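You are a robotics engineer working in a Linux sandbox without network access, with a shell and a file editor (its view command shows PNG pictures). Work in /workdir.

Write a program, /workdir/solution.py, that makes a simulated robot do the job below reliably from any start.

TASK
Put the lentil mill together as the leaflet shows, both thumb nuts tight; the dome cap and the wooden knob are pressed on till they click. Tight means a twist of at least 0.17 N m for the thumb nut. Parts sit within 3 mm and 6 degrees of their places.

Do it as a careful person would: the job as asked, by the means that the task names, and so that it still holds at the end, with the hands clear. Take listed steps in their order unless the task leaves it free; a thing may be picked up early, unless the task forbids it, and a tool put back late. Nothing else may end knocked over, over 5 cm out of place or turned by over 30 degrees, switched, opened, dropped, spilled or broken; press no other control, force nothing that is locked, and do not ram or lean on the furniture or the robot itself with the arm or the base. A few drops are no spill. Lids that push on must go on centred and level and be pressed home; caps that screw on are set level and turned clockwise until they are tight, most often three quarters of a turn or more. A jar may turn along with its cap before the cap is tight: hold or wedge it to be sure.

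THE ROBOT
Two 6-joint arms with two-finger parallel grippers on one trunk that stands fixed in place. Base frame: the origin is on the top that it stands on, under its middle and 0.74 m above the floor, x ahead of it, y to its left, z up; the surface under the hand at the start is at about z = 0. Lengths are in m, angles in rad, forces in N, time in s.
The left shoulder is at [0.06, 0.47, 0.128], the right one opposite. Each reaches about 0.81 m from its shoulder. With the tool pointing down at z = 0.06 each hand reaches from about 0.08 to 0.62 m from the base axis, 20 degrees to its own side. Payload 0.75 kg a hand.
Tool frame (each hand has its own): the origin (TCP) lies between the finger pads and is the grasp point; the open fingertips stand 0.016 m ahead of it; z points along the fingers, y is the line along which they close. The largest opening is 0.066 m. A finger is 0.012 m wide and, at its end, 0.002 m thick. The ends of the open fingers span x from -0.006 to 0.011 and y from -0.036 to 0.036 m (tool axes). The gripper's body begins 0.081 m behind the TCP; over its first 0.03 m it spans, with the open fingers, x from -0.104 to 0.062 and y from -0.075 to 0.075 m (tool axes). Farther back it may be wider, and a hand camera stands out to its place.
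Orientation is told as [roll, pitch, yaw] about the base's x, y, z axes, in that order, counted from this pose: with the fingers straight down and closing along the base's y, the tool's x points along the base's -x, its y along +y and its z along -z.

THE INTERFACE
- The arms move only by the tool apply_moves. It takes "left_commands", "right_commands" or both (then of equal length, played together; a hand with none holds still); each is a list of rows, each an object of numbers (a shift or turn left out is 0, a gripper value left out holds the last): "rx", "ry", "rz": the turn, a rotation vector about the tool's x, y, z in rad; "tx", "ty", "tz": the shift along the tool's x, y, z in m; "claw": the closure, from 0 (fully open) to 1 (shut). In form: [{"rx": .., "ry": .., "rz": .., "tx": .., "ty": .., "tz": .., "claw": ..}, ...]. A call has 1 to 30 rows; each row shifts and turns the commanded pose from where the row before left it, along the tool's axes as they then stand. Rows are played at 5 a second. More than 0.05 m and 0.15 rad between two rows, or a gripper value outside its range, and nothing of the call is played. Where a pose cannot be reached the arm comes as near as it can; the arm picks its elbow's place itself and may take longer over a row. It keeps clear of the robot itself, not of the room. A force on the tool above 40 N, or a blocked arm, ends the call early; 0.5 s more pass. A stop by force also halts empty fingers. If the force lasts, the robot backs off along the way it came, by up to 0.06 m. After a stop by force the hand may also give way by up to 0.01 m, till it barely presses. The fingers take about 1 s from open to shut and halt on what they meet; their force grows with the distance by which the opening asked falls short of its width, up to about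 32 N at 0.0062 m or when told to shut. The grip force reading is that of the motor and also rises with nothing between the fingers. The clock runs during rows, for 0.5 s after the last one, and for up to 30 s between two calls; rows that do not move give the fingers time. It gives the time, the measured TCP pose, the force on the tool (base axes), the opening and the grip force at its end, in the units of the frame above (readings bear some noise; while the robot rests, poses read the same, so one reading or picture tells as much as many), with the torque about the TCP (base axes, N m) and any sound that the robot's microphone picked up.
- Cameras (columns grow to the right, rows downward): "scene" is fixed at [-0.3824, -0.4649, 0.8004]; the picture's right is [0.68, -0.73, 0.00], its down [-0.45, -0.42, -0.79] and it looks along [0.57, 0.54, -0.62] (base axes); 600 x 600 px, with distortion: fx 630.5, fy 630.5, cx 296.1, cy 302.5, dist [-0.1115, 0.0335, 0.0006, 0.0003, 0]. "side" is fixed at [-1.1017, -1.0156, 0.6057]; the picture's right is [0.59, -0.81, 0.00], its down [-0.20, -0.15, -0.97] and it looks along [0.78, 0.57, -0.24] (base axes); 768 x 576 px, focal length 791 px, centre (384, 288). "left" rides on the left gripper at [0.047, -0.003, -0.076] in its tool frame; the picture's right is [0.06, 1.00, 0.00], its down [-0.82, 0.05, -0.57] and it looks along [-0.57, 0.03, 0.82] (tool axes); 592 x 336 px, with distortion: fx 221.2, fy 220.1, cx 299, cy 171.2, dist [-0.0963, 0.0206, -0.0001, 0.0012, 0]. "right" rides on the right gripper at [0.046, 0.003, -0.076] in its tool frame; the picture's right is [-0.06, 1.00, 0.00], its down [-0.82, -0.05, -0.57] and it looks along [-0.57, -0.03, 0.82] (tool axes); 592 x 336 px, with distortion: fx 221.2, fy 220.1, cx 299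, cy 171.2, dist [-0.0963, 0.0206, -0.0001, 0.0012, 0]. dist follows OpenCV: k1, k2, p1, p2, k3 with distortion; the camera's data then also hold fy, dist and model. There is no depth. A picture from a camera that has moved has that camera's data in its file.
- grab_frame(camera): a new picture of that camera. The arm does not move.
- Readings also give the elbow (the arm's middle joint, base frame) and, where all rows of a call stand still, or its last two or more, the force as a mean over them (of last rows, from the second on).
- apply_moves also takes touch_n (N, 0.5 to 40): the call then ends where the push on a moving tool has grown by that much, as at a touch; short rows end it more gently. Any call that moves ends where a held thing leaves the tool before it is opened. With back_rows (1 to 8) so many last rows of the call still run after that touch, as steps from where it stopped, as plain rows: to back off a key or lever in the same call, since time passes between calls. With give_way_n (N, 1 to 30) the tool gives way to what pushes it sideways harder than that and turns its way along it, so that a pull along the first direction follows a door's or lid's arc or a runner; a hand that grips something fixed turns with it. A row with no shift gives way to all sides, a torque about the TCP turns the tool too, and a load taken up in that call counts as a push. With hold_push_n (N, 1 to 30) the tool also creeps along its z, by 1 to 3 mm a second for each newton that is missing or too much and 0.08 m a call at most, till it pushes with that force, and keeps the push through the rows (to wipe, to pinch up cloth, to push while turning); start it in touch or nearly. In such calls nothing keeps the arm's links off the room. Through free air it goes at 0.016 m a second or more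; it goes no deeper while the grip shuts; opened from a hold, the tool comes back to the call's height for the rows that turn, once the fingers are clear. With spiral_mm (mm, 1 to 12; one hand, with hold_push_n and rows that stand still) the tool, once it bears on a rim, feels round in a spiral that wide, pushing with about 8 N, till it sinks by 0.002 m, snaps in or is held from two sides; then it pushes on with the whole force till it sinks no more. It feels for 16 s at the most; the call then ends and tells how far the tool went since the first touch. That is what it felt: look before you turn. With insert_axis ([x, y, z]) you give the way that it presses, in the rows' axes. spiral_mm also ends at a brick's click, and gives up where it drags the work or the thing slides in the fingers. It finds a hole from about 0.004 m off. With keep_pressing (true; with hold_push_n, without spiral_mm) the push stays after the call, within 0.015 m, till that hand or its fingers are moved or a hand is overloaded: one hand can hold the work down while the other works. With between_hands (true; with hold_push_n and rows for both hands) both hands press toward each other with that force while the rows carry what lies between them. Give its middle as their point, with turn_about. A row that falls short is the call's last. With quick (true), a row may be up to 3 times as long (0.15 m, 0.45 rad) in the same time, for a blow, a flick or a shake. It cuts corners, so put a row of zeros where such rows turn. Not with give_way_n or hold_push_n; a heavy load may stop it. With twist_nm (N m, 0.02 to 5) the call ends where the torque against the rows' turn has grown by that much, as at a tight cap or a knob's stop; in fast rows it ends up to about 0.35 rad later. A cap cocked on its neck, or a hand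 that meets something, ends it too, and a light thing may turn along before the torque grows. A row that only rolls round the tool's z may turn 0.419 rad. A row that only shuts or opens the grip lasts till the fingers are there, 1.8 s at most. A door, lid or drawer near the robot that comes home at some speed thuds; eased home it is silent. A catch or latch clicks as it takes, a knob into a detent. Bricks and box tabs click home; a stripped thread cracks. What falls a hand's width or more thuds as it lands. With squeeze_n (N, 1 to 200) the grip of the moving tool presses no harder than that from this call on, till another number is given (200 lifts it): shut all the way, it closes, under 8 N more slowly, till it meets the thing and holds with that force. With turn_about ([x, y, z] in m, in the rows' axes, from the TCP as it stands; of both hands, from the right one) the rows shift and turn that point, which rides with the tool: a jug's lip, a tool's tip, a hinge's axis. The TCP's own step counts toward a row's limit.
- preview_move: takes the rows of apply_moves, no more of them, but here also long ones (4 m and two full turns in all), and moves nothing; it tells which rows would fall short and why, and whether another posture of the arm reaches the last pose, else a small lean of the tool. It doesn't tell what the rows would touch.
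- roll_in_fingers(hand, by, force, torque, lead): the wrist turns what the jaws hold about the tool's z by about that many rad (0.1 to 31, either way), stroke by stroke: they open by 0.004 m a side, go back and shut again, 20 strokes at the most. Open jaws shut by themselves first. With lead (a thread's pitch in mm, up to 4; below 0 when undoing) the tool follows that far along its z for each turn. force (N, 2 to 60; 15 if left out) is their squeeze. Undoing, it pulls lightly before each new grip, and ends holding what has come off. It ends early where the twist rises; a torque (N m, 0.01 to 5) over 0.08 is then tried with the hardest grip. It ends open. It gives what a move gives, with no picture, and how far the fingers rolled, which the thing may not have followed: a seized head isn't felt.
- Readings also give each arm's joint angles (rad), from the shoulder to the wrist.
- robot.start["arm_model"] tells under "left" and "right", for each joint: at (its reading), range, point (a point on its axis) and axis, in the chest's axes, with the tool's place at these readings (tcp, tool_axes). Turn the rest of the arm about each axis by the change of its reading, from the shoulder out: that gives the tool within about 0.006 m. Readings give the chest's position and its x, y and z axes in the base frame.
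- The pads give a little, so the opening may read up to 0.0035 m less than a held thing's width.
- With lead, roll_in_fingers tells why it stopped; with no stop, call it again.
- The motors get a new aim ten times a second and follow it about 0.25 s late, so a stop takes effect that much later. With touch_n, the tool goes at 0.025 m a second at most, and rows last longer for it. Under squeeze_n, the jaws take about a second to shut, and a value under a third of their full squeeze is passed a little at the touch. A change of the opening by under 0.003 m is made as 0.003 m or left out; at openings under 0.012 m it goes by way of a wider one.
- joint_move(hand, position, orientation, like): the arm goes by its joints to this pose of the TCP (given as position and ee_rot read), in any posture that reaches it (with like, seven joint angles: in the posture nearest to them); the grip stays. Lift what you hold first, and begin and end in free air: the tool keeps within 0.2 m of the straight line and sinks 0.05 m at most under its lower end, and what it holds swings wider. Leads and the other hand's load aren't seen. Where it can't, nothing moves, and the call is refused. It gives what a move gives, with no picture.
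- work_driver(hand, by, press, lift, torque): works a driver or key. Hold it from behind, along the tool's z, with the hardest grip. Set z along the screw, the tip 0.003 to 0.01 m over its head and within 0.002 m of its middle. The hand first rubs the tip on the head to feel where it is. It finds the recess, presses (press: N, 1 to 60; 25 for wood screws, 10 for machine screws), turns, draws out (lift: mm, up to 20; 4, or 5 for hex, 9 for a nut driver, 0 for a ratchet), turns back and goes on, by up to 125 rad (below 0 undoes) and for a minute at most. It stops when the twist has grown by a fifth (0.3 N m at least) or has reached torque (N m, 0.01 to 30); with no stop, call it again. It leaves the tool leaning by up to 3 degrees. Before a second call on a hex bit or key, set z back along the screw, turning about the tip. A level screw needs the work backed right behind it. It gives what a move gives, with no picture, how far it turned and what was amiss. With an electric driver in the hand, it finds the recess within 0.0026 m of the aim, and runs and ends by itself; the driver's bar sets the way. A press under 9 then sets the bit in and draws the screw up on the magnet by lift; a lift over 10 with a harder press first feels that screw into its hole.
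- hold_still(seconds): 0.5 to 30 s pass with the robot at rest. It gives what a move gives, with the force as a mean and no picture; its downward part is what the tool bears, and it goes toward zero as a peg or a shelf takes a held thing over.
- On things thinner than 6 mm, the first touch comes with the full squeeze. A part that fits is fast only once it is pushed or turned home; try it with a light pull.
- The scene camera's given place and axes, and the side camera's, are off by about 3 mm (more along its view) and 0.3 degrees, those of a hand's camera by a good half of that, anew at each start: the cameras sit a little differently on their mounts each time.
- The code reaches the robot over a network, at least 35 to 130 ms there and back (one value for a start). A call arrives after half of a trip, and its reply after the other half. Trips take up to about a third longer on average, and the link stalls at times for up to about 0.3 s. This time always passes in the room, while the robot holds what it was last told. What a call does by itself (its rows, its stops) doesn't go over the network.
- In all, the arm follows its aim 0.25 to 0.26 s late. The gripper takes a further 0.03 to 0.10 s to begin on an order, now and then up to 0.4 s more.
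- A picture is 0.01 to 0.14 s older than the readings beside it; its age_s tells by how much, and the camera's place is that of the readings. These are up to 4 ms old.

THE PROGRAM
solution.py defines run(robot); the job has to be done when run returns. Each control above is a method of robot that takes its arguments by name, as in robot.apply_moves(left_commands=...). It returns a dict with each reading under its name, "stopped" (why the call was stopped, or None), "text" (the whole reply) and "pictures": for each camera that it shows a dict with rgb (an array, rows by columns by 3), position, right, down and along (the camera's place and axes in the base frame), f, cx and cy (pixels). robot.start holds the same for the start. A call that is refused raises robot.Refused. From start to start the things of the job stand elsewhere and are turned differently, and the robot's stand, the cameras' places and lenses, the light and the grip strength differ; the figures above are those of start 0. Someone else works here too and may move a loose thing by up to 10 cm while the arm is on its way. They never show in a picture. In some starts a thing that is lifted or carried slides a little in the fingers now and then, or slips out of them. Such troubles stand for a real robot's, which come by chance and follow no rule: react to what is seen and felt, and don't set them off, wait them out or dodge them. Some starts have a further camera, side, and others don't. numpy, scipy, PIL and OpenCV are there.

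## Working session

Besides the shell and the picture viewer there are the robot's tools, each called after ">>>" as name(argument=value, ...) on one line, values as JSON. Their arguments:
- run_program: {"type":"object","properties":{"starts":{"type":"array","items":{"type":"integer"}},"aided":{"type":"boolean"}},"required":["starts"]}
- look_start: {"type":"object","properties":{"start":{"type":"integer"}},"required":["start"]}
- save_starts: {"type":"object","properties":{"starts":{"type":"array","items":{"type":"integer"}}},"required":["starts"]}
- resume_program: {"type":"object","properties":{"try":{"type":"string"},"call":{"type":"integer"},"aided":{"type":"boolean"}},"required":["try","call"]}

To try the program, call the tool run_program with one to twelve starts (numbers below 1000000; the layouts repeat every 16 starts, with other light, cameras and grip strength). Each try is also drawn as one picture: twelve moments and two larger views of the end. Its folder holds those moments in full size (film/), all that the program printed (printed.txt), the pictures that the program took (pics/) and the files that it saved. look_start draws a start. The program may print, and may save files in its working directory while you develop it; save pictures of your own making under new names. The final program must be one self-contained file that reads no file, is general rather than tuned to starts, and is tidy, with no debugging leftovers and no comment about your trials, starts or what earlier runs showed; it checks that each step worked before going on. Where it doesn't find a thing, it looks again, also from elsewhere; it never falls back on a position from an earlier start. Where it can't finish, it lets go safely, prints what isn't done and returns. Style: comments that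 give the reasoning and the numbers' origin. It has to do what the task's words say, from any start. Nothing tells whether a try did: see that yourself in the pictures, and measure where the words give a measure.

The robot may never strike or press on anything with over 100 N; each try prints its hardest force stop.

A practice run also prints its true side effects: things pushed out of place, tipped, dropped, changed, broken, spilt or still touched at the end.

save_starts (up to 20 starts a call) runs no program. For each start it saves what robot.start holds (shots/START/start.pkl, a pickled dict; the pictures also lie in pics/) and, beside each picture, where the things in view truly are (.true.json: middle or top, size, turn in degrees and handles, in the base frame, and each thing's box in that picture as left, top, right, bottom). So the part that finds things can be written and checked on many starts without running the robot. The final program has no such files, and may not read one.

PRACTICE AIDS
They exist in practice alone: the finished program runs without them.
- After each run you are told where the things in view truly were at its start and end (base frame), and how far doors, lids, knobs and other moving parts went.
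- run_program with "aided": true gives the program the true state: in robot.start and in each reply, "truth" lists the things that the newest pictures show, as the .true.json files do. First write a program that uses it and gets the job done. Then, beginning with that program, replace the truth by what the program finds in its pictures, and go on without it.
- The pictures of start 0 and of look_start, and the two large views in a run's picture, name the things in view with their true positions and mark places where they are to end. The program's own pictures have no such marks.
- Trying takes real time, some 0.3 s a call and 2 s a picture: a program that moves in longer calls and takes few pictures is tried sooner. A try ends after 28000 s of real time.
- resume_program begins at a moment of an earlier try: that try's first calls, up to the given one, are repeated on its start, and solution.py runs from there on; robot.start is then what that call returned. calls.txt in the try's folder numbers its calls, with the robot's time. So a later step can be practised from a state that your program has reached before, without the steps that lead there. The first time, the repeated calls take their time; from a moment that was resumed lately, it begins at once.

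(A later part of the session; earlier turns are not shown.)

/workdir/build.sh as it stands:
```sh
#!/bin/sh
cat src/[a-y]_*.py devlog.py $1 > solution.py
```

```bash
cd /workdir && cat src/j_job.py
```

```text
# ----------------------------------------------------------------------------
# Fitting a part
# ----------------------------------------------------------------------------

# The point of a part that meets its counterpart first (mm above its origin).
MOUTHS = {SPINDLE: -12, HOPPER: 26.2}
NUT_PITCH, NUT_TURNS = 0.001, 6   # from the thread's start to the seat
HOME_GAP = 0.004   # a part that has come as near as this to its seat drops onto it when let go
JAMMED = 0.08   # rad; a part that sticks at such a slant has to come off again
TIGHT = 0.17   # N m
WELL_TIGHT = 0.28   # the twist aimed at: the wrist's friction, which is taken off the reading, varies by 0.05 N m
WRIST_END = 2.95   # rad; its range ends at 3.14
CRANK_PLAY = 0.15   # rad; a crank that has swung by less is set right by the hand that presses its knob


def clicked(sounds):
    return any(word in sounds for word in ('snap', 'click'))


class Fitting(Handling):
    """Bringing each part to its seat."""

    crank_seen = True     # the crank has not been touched since its heading was last known
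    spindle_turn = None   # how far the spindle is turned from square with the mill, where that is known

    def mill_in(self, shot):
        """The mill's pose as this shot has it: what is seen beside it is then free of the arm's errors."""
        mill = Sight(shot, MILL, inverse(shot.pose) @ self.rig.mill, belief(shot, 0.0005, 0.002),
                     others=self.screens(shot, MILL))
        log_sight('aim', None, mill, shot, gap(mill.place, self.rig.mill) * 1e3)  # DEV
        return mill.place if mill.score > 0.35 else self.rig.mill

    def take_aim(self, arm):
        """Looks at the held part and the mill together; gives the part's place."""
        shot, seat = arm.look(), arm.held.seat
        if not self.sight_held(shot, arm):
            raise Trouble('the %s is not made out in the fingers' % arm.held.kind.name)
        base = self.mill_in(shot)
        if arm.held.kind is not KNOB:
            return base @ seat @ frame(yaw=self.spindle_turn if arm.held.kind is CRANK else 0.0)
        sight = self.sight_crank(shot, base, turns=self.swing() + np.arange(-0.5, 0.5, 0.05))
        self.part(CRANK).place = sight.place if sight else self.part(CRANK).place
        if not sight or abs(self.swing()) > 2 * CRANK_PLAY:
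            self.crank_seen = False
            raise Trouble('the crank is not where the knob belongs')
        pin = apply(sight.place, PIN_TOP)
        return frame(pin - WAYS_IN[KNOB][0] * MM * UP, (base @ seat)[:3, :3])

    def height(self, arm, place):
        """How far the held part is above its place."""
        return (arm.pose @ arm.grip)[2, 3] - place[2, 3]

    def wiggle(self, arm, place, below, twist):
        """Feels for the way in till the held part has sunk to below; a keyed part is also tried turned by twist."""
        for attempt, turned in enumerate((0, twist, -twist)):
            level = self.height(arm, place)
            if level < below:
                return True
            if attempt:
                over = lifted(place, level + 0.002) @ frame(yaw=turned) @ inverse(arm.grip)
                arm.glide(lifted(arm.pose, 0.002), speed=0.02)
                arm.glide(over, speed=0.02)
                arm.dip(self.height(arm, place) - level + 0.002)
            if self.height(arm, place) > below:
                arm.feel(6, 4 + attempt)
                self.sight_held(arm.look(), arm)   # what felt like sinking may have been a slide in the fingers
            log('   wiggle', attempt, gap(arm.pose @ arm.grip, place) * 1e3, arm.force)  # DEV
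        return self.height(arm, place) < below

    def lower(self, arm):
        """Brings the held part over its seat and into its first close fit; gives its place."""
        kind = arm.held.kind
        over, gates = WAYS_IN[kind]
        self.travel(arm, lifted(self.rig.mill @ arm.held.seat, over * MM + 0.012) @ inverse(arm.grip))
        place = self.take_aim(arm)
        # The last look and the fine setting are made in free air, just over the first thing it could touch.
        free = {CONE: 86, HOPPER: 39.8, COLLAR: 30, CRANK: 19.7, RING: 10}.get(kind, gates[0]) * MM + 0.003
        arm.glide(lifted(place, free) @ inverse(arm.grip), rest=2)
        place = self.take_aim(arm)
        mouth = apply(arm.grip, (0, 0, MOUTHS.get(kind, 0) * MM))
        arm.poise(lifted(place, gates[0] * MM) @ inverse(arm.grip), mouth, free - gates[0] * MM, 0.7 * MM)
        log('   over', gap(arm.pose @ arm.grip, place) * 1e3)  # DEV
        arm.dip(self.height(arm, place) - gates[0] * MM + 0.005)
        log('   dipped', gap(arm.pose @ arm.grip, place) * 1e3, arm.force, sound(arm))  # DEV
        return place

    def release(self, arm, place, state='fitted'):
        part = arm.held
        self.let_go(arm, state, 0.018 if part.kind is CRANK else 0.008)   # a touch would set the crank turning
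        part.place = place

    def sink(self, arm, place, level):
        arm.glide(lifted(place, level) @ inverse(arm.grip), speed=0.025,
                  start=lifted(place, self.height(arm, place)) @ inverse(arm.grip))
        log('   sunk', level * 1e3, gap(arm.pose @ arm.grip, place) * 1e3, arm.force, sound(arm))  # DEV

    def slide_down(self, arm, place):
        """Takes a part that only rests on its seat through its close fits."""
        kind = arm.held.kind
        twist = {CONE: 0.08, HOPPER: 0.02, CRANK: 0.06, RING: 0.05}.get(kind, 0.0)
        for number, gate in enumerate(np.array(WAYS_IN[kind][1]) * MM):
            if number and self.height(arm, place) > gate - 0.002:
                self.sink(arm, place, gate - 0.005)
            if not self.wiggle(arm, place, gate - 0.002, twist):
                if number:
                    # It is threaded on and can't fall off; let go, it levels itself and may slide on.
                    self.release(arm, lifted(place, gate), 'perched')
                raise Trouble('the %s does not go on' % kind.name)
        off_seat = inverse(place) @ arm.pose @ arm.grip
        level = min(apply(off_seat, point)[2] - point[2] for point in (0 * UP, kind.hold.point))
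        if level > 0.001:
            self.sink(arm, place, -0.003)
        elif level < -0.002:
            arm.ease(-level - 0.001)   # pushed past its seat, it has tilted in the fingers and would spring back
        seen = self.sight_held(arm.look(), arm)
        off = gap(arm.pose @ arm.grip, place)
        if off[2] > HOME_GAP or not seen:
            # The spindle and the crank would topple unless they are surely well in.
            threaded = off[2] < WAYS_IN[kind][1][0] * MM - 0.005 and (seen or kind not in (SPINDLE, CRANK))
            if threaded and np.hypot(*off[3:5]) < JAMMED:
                self.release(arm, lifted(place, off[2]), 'perched')
            raise Trouble('the %s is not seen to be all the way down' % kind.name)
        self.release(arm, self.wind_back(arm, place) if kind is CRANK else place)

    # ---- the drawer

    def slide_in(self, arm):
        """The drawer's back end is set on the plinth's ledge and slid in as far as the fingers can follow."""
        part = arm.held
        self.travel(arm, self.drawer_pose(arm, self.rig.mill @ part.seat, (-0.095, 0, 0.02)))
        place = self.take_aim(arm)
        arm.glide(self.drawer_pose(arm, place, (-0.0915, 0, 0.007)), speed=0.03, rest=2)
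        place = self.take_aim(arm)
        arm.poise(self.drawer_pose(arm, place, (-0.0915, 0, 0.001)), apply(arm.grip, (0.087, 0, 0)), 0.006, 1.0 * MM)
        arm.dip(arm.pose[2, 3] - self.drawer_pose(arm, place, (-0.0915, 0, 0.0005))[2, 3])
        log('   on ledge', gap(arm.pose @ arm.grip, place) * 1e3, arm.force)  # DEV
        reached = self.feed(arm, place, -0.041, (0.0006, 0.0))
        if reached < -0.055:
            arm.glide(self.drawer_pose(arm, place, (-0.1, 0, 0.002)), speed=0.03)
            raise Trouble('the drawer does not go in')
        self.let_go(arm, 'perched', play=0.01)
        part.place = place @ frame((reached, 0, 0))

    def sight_drawer(self, part):
        """Looks at the drawer in its opening, from over its knob; gives how far it is from home (below 0)."""
        arm, place = self.left, self.rig.mill @ part.seat
        out = min(0.0, (inverse(place) @ part.place)[0, 3])
        self.travel(arm, place @ frame((out - 0.019, 0, 0.063), HAND_DOWN), DRAWER_KNOB.jaws)
        shot = arm.look()
        place, edge = self.mill_in(shot) @ part.seat, frame((-0.0095, 0, 0))
        # From 41 mm out it tips over the plinth's edge, till its back end has used up the opening's 2.3 mm of play.
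        guesses = [place @ edge @ frame(R=turn((0, -tilt, 0))) @ inverse(edge) @ frame((x, 0, 0))
                   for x in np.arange(-0.076, 0.001, 0.002) for tilt in (0, 0.0023 / (0.0965 + x) * (x < -0.037))]
        info, others = belief(shot, (0.001, 0.001, 0.0004), (0.004, 0.004, 0.01)), self.screens(shot, part)
        sight = max((Sight(shot, DRAWER_FRONT, inverse(shot.pose) @ guess, info, others=others, reaches=(3, 2))
                     for guess in guesses), key=Sight.evidence)
        log_sight('loose', part, sight, shot)  # DEV
        if sight.score < 0.35:
            part.lose()
            raise Trouble('the drawer is not in its opening')
        part.place = sight.place
        return (inverse(place) @ sight.place)[0, 3]

    def push_drawer(self, part):
        """One look at the drawer in its opening; unless it is home, it is taken by its knob and slid on."""
        arm, place = self.left, self.rig.mill @ part.seat
        self.make_way(arm)
        out = self.sight_drawer(part)
        log('   home', out * 1e3)  # DEV
        if out > -0.002:   # the sight is good to 0.7 mm
            part.state, part.place = 'fitted', place
            return
        # The hand leans back as far as the arm allows: upright, the fingers would meet the mill's front.
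        for lean in (-0.3, -0.2, -0.1):
            grip = grip_pose(DRAWER_KNOB, 0.0, lean)
            if arm.rough(part.place @ grip, 0.02) is not None:
                break
        arm.glide(lifted(part.place @ grip, 0.03), rest=0)
        self.close_on(arm, part, part.place, DRAWER_KNOB, grip)
        try:
            self.feed(arm, place, 0.0, (0.0, 0.001))
        finally:
            arm.relax()
            arm.fingers(0.027)
            arm.held, part.state, part.place = None, 'perched', arm.pose @ arm.grip
            arm.glide(nudge(arm.pose, np.r_[-0.008 * place[:3, 0] + 0.04 * UP, 0, 0, 0]))

    def drawer_pose(self, arm, place, offset):
        """The tool's pose for the drawer at offset from its place.

        The opening is only 2 mm higher than the drawer. So it goes in with its back end 3 mm low, which
        then surely lies on the ledge (it turns in the fingers as need be), and is levelled once inside.
        """
        pivot = frame(DRAWER.hold.point)
        pitch = np.interp(offset[0], (-0.08, -0.055), (0.052, 0.012))
        return place @ frame(offset) @ pivot @ frame(R=turn((0, pitch, 0))) @ inverse(arm.grip @ pivot)

    def feed(self, arm, place, end, lead):
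        """Slides the held drawer on toward end, step by step, steering it along; gives how far it came.

        Its front is kept 1.2 mm high: else its back end would rise against the spindle's bearing, or its
        front plate meet the plinth. lead (y, z) makes up for the arm's straying as it sets off.
        """
        track = np.array([0, 0, 0.0012])
        steer, sideways = track + (0, *lead), [0.0018, -0.0018, 0.0032, -0.0032, 0.0]

        def where():
            return apply(inverse(place) @ arm.pose @ arm.grip, DRAWER.hold.point) - DRAWER.hold.point

        def slide(x):
            arm.glide(self.drawer_pose(arm, place, steer + (x, 0, 0)), speed=0.025,
                      start=self.drawer_pose(arm, place, steer + (where()[0], 0, 0)))

        while True:
            before = where()[0]
            last = end - before < 0.016
            slide(end + (0.007 if end == 0 else 0.003) if last else before + 0.013)
            at = where()
            log('   fed', at * 1e3, steer * 1e3, arm.force)  # DEV
            stuck, inside = last or at[0] - before < 0.005, at[0] > -0.085
            if stuck and (at[0] > end - 0.004 or not sideways):
                return at[0]
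            if inside:
                track[1:] = 0, max(track[2], 0.0012) + 0.0007 * stuck
            else:
                # It has met a side of the opening. Raised now, its back end would meet the top as well.
                track[1:] = sideways[0] if sideways else 0, min(track[2], at[2]) - 0.0003
            if stuck:
                slide(at[0] - 0.006)
                sideways.pop(0)
            steer[1:] += np.array([0.6 if inside else 0.9, 0.6]) * (track - at)[1:]
            steer = steer.clip(track - 0.003, track + 0.003)

    # ---- the thumb nuts

    def regrip(self, arm, place, level):
        """Lets go of the nut, turns the hand back above it, and grips it again on the stud's axis.

        Gives the twist that the empty wrist's own friction reads as.
        """
        arm.relax()   # else a finger would stay on the nut, and draw it off if its thread has not yet taken
        arm.fingers(NUT_ON_STUD.width + 0.008)
        arm.dip(-0.011, 0.03)
        arm.anchor()
        arm.roll(-WRIST_END * arm.chain.senses[5])
        friction = -arm.twist
        tool = lifted(frame(place[:3, 3]) @ grip_pose(NUT_ON_STUD, yaw_of(arm.pose @ frame(R=HAND_DOWN)), 0.0), level)
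        arm.poise(tool, (0, 0, 0.012), 0.011, 1.2 * MM)
        arm.dip(arm.pose[2, 3] - tool[2, 3], 0.03)
        log('   regrip', friction, arm.miss(tool, (0, 0, 0.012)) * 1e3, gap(tool, arm.pose)[3:] * 1e3)  # DEV
        arm.fingers(0.0)
        if not NUT_ON_STUD.fits(arm.opening):
            raise Trouble('the nut is not in the fingers')
        arm.grip = inverse(arm.pose) @ lifted(place, level)
        return friction

    def run_down(self, arm, free):
        """One stroke of the wrist: quick for the free rad that are sure to be left, then slow. Tells if it stopped."""
        clockwise = arm.chain.senses[5]
        for end, step in ((min(WRIST_END, arm.q[5] * clockwise + free), 0.4), (WRIST_END, 0.12)):
            if end > arm.q[5] * clockwise + 0.05:
                arm.roll(end * clockwise, step, twist_nm=0.08)
                if arm.reply['stopped']:
                    return True
        return False

    def tighten(self, arm, friction):
        """Turns on in short, brisk steps, in which the pads slip least; gives the twist that the nut took at each."""
        twists = [0.0]
        while len(twists) < 6 and np.mean(twists[-2:]) < WELL_TIGHT and twists[-1] < WELL_TIGHT + 0.08:
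            arm.roll(arm.aim_q[5] + 0.2 * arm.chain.senses[5], twist_nm=1.0)
            twists.append(arm.twist - friction)
            # Once the pads slip the nut gets no tighter, and they would walk off it.
            slipping = max(twists) > max(0.15, twists[-1] + 0.08) or arm.opening < NUT_ON_STUD.width - 0.003
            if slipping or arm.reply['stopped']:
                break
        log('   tighten', friction, ' '.join('%.2f' % t for t in twists), brief(arm))  # DEV
        return twists

    def screw_on(self, arm, place):
        """Turns the nut down in strokes of the wrist, and tightens it."""
        if not self.wiggle(arm, place, 0.009, 0.0):
            raise Trouble('the nut does not go onto its stud')
        part, frictions, passes, seated = arm.held, [], 0, False
        left = NUT_TURNS
        if part.on_stud:
            left = np.clip((part.place[2, 3] - place[2, 3] - 0.0015) / NUT_PITCH, 0, NUT_TURNS)
        part.on_stud = True
        try:
            for stroke in range(18):
                if stroke or left < NUT_TURNS or abs(arm.grip[0, 3]) > 0.002:
                    frictions.append(self.regrip(arm, place, max(0.0, left) * NUT_PITCH))
                start = arm.q[5]
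                if seated:
                    twists = self.tighten(arm, np.median(frictions))
                    # Readings scatter by 0.04 N m, so it takes two: in a row, or from two strokes if the pads slip.
                    passes += max(twists) > TIGHT + 0.03
                    if np.mean(twists[-2:]) >= WELL_TIGHT or passes == 2:
                        break
                    seated = passes or max(twists) > 0.12
                else:
                    seated = self.run_down(arm, (left - 0.3) * 2 * np.pi)
                left -= abs(arm.q[5] - start) / (2 * np.pi)
                log('   rolled', left, arm.twist, arm.force, arm.opening * 1e3, seated)  # DEV
            else:
                raise Trouble('the nut does not get tight')
        finally:
            self.release(arm, place, 'perched')
        part.state = 'fitted'

    # ---- the crank, which turns freely with the spindle

    def survey_spindle(self):
        """The crank's square has 4 degrees of play, and the parts rubbed down the spindle may have turned it."""
        spindle, cone = self.part(SPINDLE), self.part(CONE)
        place, turns = self.rig.mill @ spindle.seat, np.radians(np.arange(-45, 45, 3))
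        evidence = np.zeros(len(turns))
        for yaw in (-0.8, -1.5):   # the hopper's spokes hide the cone from straight ahead
            shot = self.look_from(self.left, frame(apply(place, 0.106 * UP), hand_axes(yaw)))
            if shot is not None:
                info, others = belief(shot, 0.0008, (0.01, 0.01, 0.02)), self.screens(shot, spindle, cone)
                evidence += [Sight(shot, SPINDLE_TOP, inverse(shot.pose) @ place @ frame(yaw=t), info, others=others,
                                   reaches=(3, 2, 2)).evidence() for t in turns]
            if shot is not None: keep(shot, 'spin')  # DEV
        # The sights are good to 4 degrees: short of that it most likely stands as it was put in.
        turned = turns[(evidence - 0.001 * abs(turns)).argmax()]
        self.spindle_turn = turned * (abs(turned) > 0.07)
        log('   spindle turn', np.degrees(turned), evidence.max(), np.median(evidence), evidence[15], shot and [t['yaw'] for t in shot.truth or [] if t['name'] == 'spindle'])  # DEV

    def wind_back(self, arm, place):
        """Turns the held crank, which is on the spindle at place, to where it belongs; gives that pose."""
        turned = yaw_of(inverse(self.rig.mill @ arm.held.seat) @ place)
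        if abs(turned) < 0.03:
            return place
        stops = [place @ frame(yaw=-t) @ inverse(place) @ arm.pose for t in np.linspace(0, turned, 4)]
        for start, stop in zip(stops, stops[1:]):
            arm.glide(stop, speed=0.02, start=start, rest=0)
        return place @ frame(yaw=-turned)

    def swing(self):
        """How far the crank is turned from its place."""
        crank = self.part(CRANK)
        return yaw_of(inverse(self.rig.mill @ crank.seat) @ crank.place)

    def sight_crank(self, shot, mill, model=CAPPED_CRANK, turns=np.arange(-np.pi, np.pi, 0.05), bends=(0.0,)):
        """Fits the crank at one of turns, bent down by one of bends; None if it isn't made out."""
        crank = self.part(CRANK)
        guesses = [mill @ crank.seat @ frame(yaw=t) @ CRANK_SAG @ frame(R=turn((0, bend, 0)))
                   for t in turns for bend in bends]
        # The spindle has a millimetre of play.
        sight = seek(shot, model, guesses, belief(shot, (0.001, 0.001, 0.0007), (0.01, 0.01, 0.1)), 3,
                     self.screens(shot, crank, self.part(CAP), *self.those('perched')), 10, rank=Sight.evidence)
        log_sight('crank', crank, sight, shot, sight and gap(sight.place, mill @ crank.seat @ CRANK_SAG) * 1e3)  # DEV
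        return sight if sight and sight.score > 0.45 and sight.count > 100 else None

    def survey_crank(self):
        """Looks down on the crank, from one side after another, and sees whether the knob is still on it."""
        crank, knob = self.part(CRANK), self.part(KNOB)
        for yaw in (0.0, -1.5, -0.7, 0.7):
            shot = self.view(self.left, (self.rig.mill @ crank.seat)[:3, 3], yaw, 0.0, 0.16)
            bare = shot and self.sight_crank(shot, self.rig.mill)
            knobbed = shot and knob.state == 'perched' and self.sight_crank(shot, self.rig.mill, KNOBBED_CRANK)
            if bare or knobbed:
                sight = max(filter(None, (bare, knobbed)), key=Sight.evidence)
                crank.place, self.crank_seen = sight.place, True
                if sight is knobbed:
                    knob.place = upright(crank.place @ frame(np.array([CRANK_LENGTH, 0, 13]) * MM))
                elif knob.state == 'perched':
                    knob.lose()
                return
        raise Trouble('the crank is not made out')

    def turn_crank(self):
        """Takes the crank by its bar and turns it back toward its place, by 1 rad at most."""
        arm, crank, swing = self.left, self.part(CRANK), self.swing()
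        stops = [self.rig.mill @ crank.seat @ frame(yaw=swing - t) for t in np.linspace(0, np.clip(swing, -1, 1), 6)]
        planner = Planner(self, crank)
        plan = planner.carry(arm, stops[0], grips_for(CRANK, CRANK.holds[:1]), stops[-1:], planner.on_mill)
        if plan is NO_PLAN:
            raise Trouble('no grip suits the crank where it is')
        self.travel(arm, lifted(stops[0] @ plan.grip, headroom(CRANK, stops[0], plan.grip)), plan.hold.jaws)
        self.crank_seen = False
        try:
            arm.arrive(stops[0] @ plan.grip, 0.005 * UP)
            arm.fingers(0.0, squeeze=10)
            for start, stop in zip(stops, stops[1:]):
                arm.glide(stop @ plan.grip, speed=0.02, start=start @ plan.grip, rest=0)
            arm.relax()
        finally:
            arm.fingers(plan.hold.jaws)
            self.rise_clear(arm)

    # ---- the cap and the knob

    def press_on(self, arm, place):
        """The cap slides on freely, and clicks under a push of some 10 N."""
        for push in (8, 14, 20, 26):
            arm.feel(push, 4)
            log('   pressed', push, gap(arm.pose @ arm.grip, place) * 1e3, arm.force, arm.heard)  # DEV
            if clicked(arm.heard):
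                return self.release(arm, place)
            if np.hypot(*gap(arm.pose @ arm.grip, place)[:2]) > 0.005:
                break   # it has slid off the spindle's end
        raise Trouble('the cap does not click')

    def set_knob(self, arm, place):
        """Only slides the knob onto its pin: pushed from above, the crank would prise the cap off."""
        self.sink(arm, place, 0.0015)
        # Were it on top of the pin, it would have bent the crank down.
        sight = self.sight_crank(arm.look(), self.rig.mill, turns=self.swing() + np.linspace(-0.3, 0.3, 13),
                                 bends=np.linspace(0, 0.2, 5))
        self.crank_seen = False
        log('   knob on', self.height(arm, place) * 1e3, sight and (apply(sight.place, PIN_TOP)[2] - (arm.pose @ arm.grip)[2, 3]) * 1e3)  # DEV
        if not sight or (arm.pose @ arm.grip)[2, 3] > apply(sight.place, PIN_TOP)[2] - 0.006:
            raise Trouble('the knob does not go onto its pin')
        self.release(arm, place, 'perched')

    def pinch_knob(self, knob):
        """The right hand, held level, presses the knob home: one finger on it, one under the crank."""
        arm = self.right
        self.make_way(arm)
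        stack = KNOB_HEIGHT + 0.0115   # from the crank's underside to the knob's top
        middle = (KNOB_HEIGHT - stack / 2) * UP
        ahead = unit((knob.place[:3, 3] - arm.chain.shoulder) * (1, 1, 0))
        R = np.array([np.cross(UP, ahead), UP, ahead]).T

        def tool(back, up=0.0):
            return frame(knob.place[:3, 3] + middle - R @ (0.002, -up, 0.007 + back), R)

        def aim_from(back):
            """Sights the knob, and gives the shift that would turn the crank to its place."""
            arm.glide(tool(back), speed=0.08, rest=2)
            shot = arm.look()
            self.sight_mill(shot)
            sight = seek(shot, KNOB.model, [knob.place], belief(shot, (0.004, 0.001, 0.003), 0.02), 10,
                         self.screens(shot, knob))
            log_sight('loose', knob, sight, shot, sight and gap(sight.place, knob.place) * 1e3)  # DEV
            if not sight or sight.score < 0.4:
                raise Trouble('the knob is not where it was')
            knob.place = upright(sight.place)
            return self.rig.mill[:3, 0] * (knob.seat - inverse(self.rig.mill) @ knob.place)[0, 3]

        high = arm.need(tool(0.06, 0.11))
        ready, home, self.crank_seen = self.cruising(arm, high), False, False
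        self.travel(arm, ready, 0.056)
        arm.anchor(high)
        try:
            aim_from(0.055)
            for allowed in (0.0, 0.0015, 0.002, 0.003, 0.004):
                swing = aim_from(0.025)
                if home and np.linalg.norm(swing) < allowed:
                    knob.state = 'fitted'
                    return
                arm.arrive(tool(0.0), -0.006 * ahead)
                arm.fingers(0.0)
                log('   pinched', arm.opening * 1e3, swing * 1e3, arm.heard)  # DEV
                # Short of its click the knob stands 1.5 mm higher; the pads give by 1 mm.
                home = clicked(self.left.heard + arm.heard) and abs(arm.opening - stack + 0.001) < 0.002
                if np.linalg.norm(swing) > 0.0012:
                    # The pads' give and the spindle's play take up 1.5 mm of the hand's way.
                    arm.glide(nudge(arm.pose, np.r_[swing + 0.0015 * unit(swing), 0, 0, 0]), speed=0.01)
                    knob.place = nudge(knob.place, np.r_[swing, 0, 0, 0])
                arm.relax()
                arm.fingers(0.056)
            raise Trouble('the knob does not click')
        finally:
            arm.glide(tool(0.055), width=0.056)
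            arm.glide(tool(0.06, 0.11), speed=0.08)
            arm.anchor(ready)
```

```bash
cd /workdir && cat src/k_steps.py src/0_head.txt
```

```text
# ----------------------------------------------------------------------------
# The job, step by step, and what to do after a mishap
# ----------------------------------------------------------------------------

ROUNDS = 24   # moves and mishaps allowed for one step


class Job(Fitting):

    first_shots = ()   # those of the calibration, which also serve the first search

    def shift(self, part, plan):
        log('  shift', part.kind.name, plan.arm.side, plan.hold.point * 1e3, plan.hold.width, plan.hold.jaws, plan.strain, plan.place[:2, 3] * 1e3)  # DEV
        if self.take(part, plan):
            self.set_down(plan.arm, plan.place)

    def in_lane(self, part):
        if part.kind is DRAWER or self.part(DRAWER).state == 'fitted':
            return False
        return cKDTree(self.lane()[:, :2]).query(part.cloud[:, :2])[0].min() < 0.006

    def hemmed_in(self, part):
        """Whether the parts still to be fitted before it would leave no good way to take a loose part."""
        coming = [apply(self.rig.mill @ other.seat, other.kind.cloud) for other in self.parts[:self.parts.index(part)]]
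        up = part.place[2, :3]
        grips = [grip for grip in grips_for(part.kind, part.kind.holds[:1], up, up) if grip.strain < 0.7]

        def within_reach(planner):
            return any(planner.on_table(arm, part.place, grip) < 1.5 for grip in grips for arm in self.arms)

        return not within_reach(Planner(self, part, coming)) and within_reach(Planner(self, part))

    def free(self, part):
        """Shifts a neighbour of a part that the fingers can't get at."""
        gaps = {other: cKDTree(part.cloud[:, :2]).query(other.cloud[:, :2])[0].min()
                for other in self.those('loose') if other is not part}
        for other in sorted(gaps, key=gaps.get):
            plan = Planner(self, other).shift(part) if gaps[other] < 0.04 else NO_PLAN
            if plan is not NO_PLAN:
                return self.shift(other, plan)
        part.lose()   # it may not lie as it seemed to
        raise Trouble('no grip suits the %s' % part.kind.name)

    def fetch(self, part):
        """One move toward having a loose part in the left hand: it may first be shifted, and so may others."""
        for other in self.those('loose'):
            if other is not part and (self.in_lane(other) or self.hemmed_in(other)):
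                plan = Planner(self, other).shift()
                if plan is not NO_PLAN:
                    return self.shift(other, plan)
                if self.in_lane(other):
                    return self.free(other)
        planner = Planner(self, part)
        plan = planner.to_seat(part.place)
        # The spindle is safest in its block: on the table it has only its journal to stand on.
        reluctance = 4.0 if part.kind is SPINDLE else 0.5
        if plan.strain > reluctance + 0.7:
            detour = planner.shift()
            if detour.strain + reluctance < plan.strain:
                return self.shift(part, detour)
        if plan is NO_PLAN:
            return self.free(part)
        log('  plan', part.kind.name, plan.strain, [np.degrees(Rotation.from_matrix((p @ plan.grip)[:3, :3] @ HAND_DOWN).as_euler('xyz'))[1:] for p in (part.place, plan.place)])  # DEV
        if self.take(part, plan):
            part.seat, part.on_stud = inverse(self.rig.mill) @ plan.place, False
            self.left.heard = self.right.heard = ''

    def seat_part(self, place):
        """Takes the held part from its first close fit to its place."""
        way = {NUT: self.screw_on, CAP: self.press_on, KNOB: self.set_knob}.get(self.left.held.kind, self.slide_down)
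        way(self.left, place)

    def sight_perched(self, shot, part):
        """Fits a part that is on its spindle or stud, at whatever height and heading it rests there."""
        kind, place = part.kind, self.rig.mill @ part.seat
        levels = np.array((0, 3, 6) + WAYS_IN[kind][1]) * MM
        turns = wrap(np.arange(0, 2 * np.pi / kind.fold, 0.1), 2 * np.pi / kind.fold) if kind.fold else (0,)
        # Below its last close fit it can only be headed the right way, unless the spindle has turned with it.
        guesses = [lifted(place, level) @ frame(yaw=t) for level in levels
                   for t in (turns if level >= levels[-1] or kind in (CONE, CRANK) else (0,))]
        return seek(shot, kind.model, guesses, belief(shot, (0.0008, 0.0008, 0.003), (0.02, 0.02, 0.1)), 2,
                    self.screens(shot, part), 6)

    def take_up_again(self, part):
        """Looks at a part that was left on the mill, and goes on with it if it is not home."""
        arm, kind, place = self.left, part.kind, self.rig.mill @ part.seat
        planner = Planner(self, part)
        strain, hold, grip = min((Grip(grip.strain + planner.on_mill(arm, place, grip), grip.hold, grip.tool)
                                  for grip in grips_for(kind, [kind.hold.snug])), key=lambda grip: grip.strain)
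        if strain == np.inf:
            raise Trouble('no grip suits the %s where it is' % kind.name)
        self.make_way(arm)
        self.travel(arm, lifted(place @ grip, WAYS_IN[kind][0] * MM + 0.015), hold.jaws)
        shot = arm.look()
        sight = self.sight_perched(shot, part)
        log_sight('loose', part, sight, shot, sight and gap(sight.place, place) * 1e3)  # DEV
        if not sight or sight.score < 0.42:
            part.lose()
            raise Trouble('the %s is not on the mill' % kind.name)
        part.place = place
        part.place = part.alike(sight.place)
        off = gap(part.place, place)
        if kind not in (NUT, CAP) and off[2] < HOME_GAP and np.hypot(*off[3:5]) < JAMMED:
            part.state, part.place = 'fitted', place @ frame(yaw=off[5] * (kind is CRANK))
            return
        arm.glide(lifted(upright(part.place) @ grip, 0.02))
        self.grasp(arm, part, upright(part.place), hold, grip)
        self.sight_held(arm.look(), arm)
        if np.hypot(*gap(arm.pose @ arm.grip, place)[3:5]) > JAMMED and not part.on_stud:
            raise Trouble('the %s is askew' % kind.name)
        if not part.on_stud:
            arm.dip(0.004)
        self.seat_part(place)

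    def still_fit(self, arm):
        """Whether the hand could bring the part to its seat as it holds it now."""
        part, grip = arm.held, Grip(0, arm.hold, inverse(arm.grip))
        return (arm is self.left and stands(part.place) and -grip.tool[2, 2] > 0.9
                and Planner(self, part).on_mill(arm, self.rig.mill @ part.seat, grip) < 3)

    def take_stock(self, keep=None):
        """After a mishap: notes what has left the fingers, and gets the hands into free air, holding at most keep."""
        self.spindle_turn = None
        for arm in self.arms:
            part = arm.held
            if part:
                arm.relax()
                arm.fingers(0.0)
                place = self.rig.mill @ part.seat
                if arm.opening > 0.001:
                    self.sight_held(arm.look(), arm)
                else:
                    arm.held, part.place = None, arm.pose @ arm.grip
                    part.lose()
                    log('   DROPPED', part.kind.name, part.place[:3, 3] * 1e3)  # DEV
                    if np.hypot(*gap(part.place, place)[:2]) < (0.08 if part.kind is DRAWER else 0.01):
                        part.place = part.place if part.kind is DRAWER else place
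                        part.state, self.crank_seen = 'perched', False
            self.rise_clear(arm)
            if arm.held and not (arm.held is keep and self.still_fit(arm)):
                self.put_aside(arm)   # on the table it stands level again, and can be taken afresh

    def advance(self, part):
        """Does the next thing that the step with this part calls for."""
        if part.state == 'held' and part.kind is DRAWER:
            self.slide_in(self.left)
        elif part.state == 'held':
            self.seat_part(self.lower(self.left))
        elif self.those('missing'):
            shots, self.first_shots = self.first_shots, ()
            self.search(shots)
        elif part.kind is KNOB and not self.crank_seen:
            self.survey_crank()
        elif part.kind is KNOB and abs(self.swing()) > CRANK_PLAY:
            self.turn_crank()
        elif part.kind is CRANK and part.state == 'loose' and self.spindle_turn is None:
            self.survey_spindle()
        elif part.state == 'loose':
            self.fetch(part)
        else:
            {DRAWER: self.push_drawer, KNOB: self.pinch_knob}.get(part.kind, self.take_up_again)(part)

    def prepare(self):
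        for arm in self.arms:
            arm.anchor(arm.home)
        self.find_furniture()
        self.first_shots = self.calibrate(self.right) + self.calibrate(self.left)
        for shot in self.first_shots:
            self.rig.place(shot)
        self.refine_leaflet(self.first_shots)
        log_rig(self)  # DEV

    def assemble(self):
        rounds, troubled = dict.fromkeys(self.parts, 0), False
        while len(self.those('fitted')) < len(self.parts):
            part = next(part for part in self.parts if part.state != 'fitted')
            rounds[part] += 1
            if rounds[part] > ROUNDS:
                raise Trouble('too many mishaps with the %s' % part.kind.name)
            log_round(self, part, rounds[part], troubled)  # DEV
            try:
                if troubled:
                    # On the table the spindle has only its journal to stand on: mostly it stays in the hand.
                    self.take_stock(part if part.kind is SPINDLE and rounds[part] % 6 else None)
                troubled = False
                self.advance(part)
            except (Trouble, self.robot.Refused) as trouble:
                log('TROUBLE', str(trouble)[:200], [f'{f.name}:{f.lineno}' for f in traceback.extract_tb(trouble.__traceback__)][1:])  # DEV
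                print('Mishap with the %s: %s' % (part.kind.name, str(trouble).partition(';')[0]))
                rounds[part] += ROUNDS // 3 * isinstance(trouble, NotFound)
                troubled = True
            if 'pop' in self.left.heard + self.right.heard and self.part(CAP).state == 'fitted':
                # The cap has been prised off its catch.
                self.part(CAP).state, self.left.heard, self.right.heard = 'perched', '', ''

    def withdraw(self):
        """Leaves the hands empty and clear of everything, as far as that can be done safely."""
        for action in (self.take_stock, lambda: self.make_way(self.left), lambda: self.make_way(self.right)):
            try:
                action()
            except (Trouble, self.robot.Refused) as trouble:
                print('On withdrawing: %s' % trouble)


def run(robot):
    robot = Counted(robot)  # DEV
    job = Job(robot)
    try:
        job.prepare()
        job.assemble()
    except (Trouble, robot.Refused) as trouble:
        print('Giving up: %s' % trouble)
    finally:
        job.withdraw()
    undone = [part.kind.name for part in job.parts if part.state != 'fitted']
    print('Not fitted: ' + ', '.join(undone) if undone else 'The mill is put together.')
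"""Puts the lentil mill together in the leaflet's order.

The order: drawer, spindle, cone burr, ring burr, hopper, two thumb nuts, collar, crank, dome cap, wooden knob.

The parts have about a millimetre of play, while the arms' readings are off by some millimetres and degrees. So:
  * Each arm is first calibrated by looks at the mill (joint offsets and the camera's mount).
  * Things are located by fitting the edges of their models to the pictures. A part is sighted before it is taken,
    then in the fingers, and again together with the mill just before it goes on, so slides in the grip cancel out.
  * The left hand, which reaches the mill best, fits everything. The right one brings parts within its reach, and
    pinches the knob home from the side, since a push from above would lever the cap off.
  * Every step ends with a check (depth reached, twist felt, click heard). After a mishap the program takes stock,
    looks for whatever is not where it was, and goes on from there.
"""
```

```bash
cd /workdir && export PYTHONPATH=/workdir:$PYTHONPATH OPENBLAS_NUM_THREADS=1 && ./build.sh e0.py && wc -l solution.py
```

```text
3001 solution.py
```

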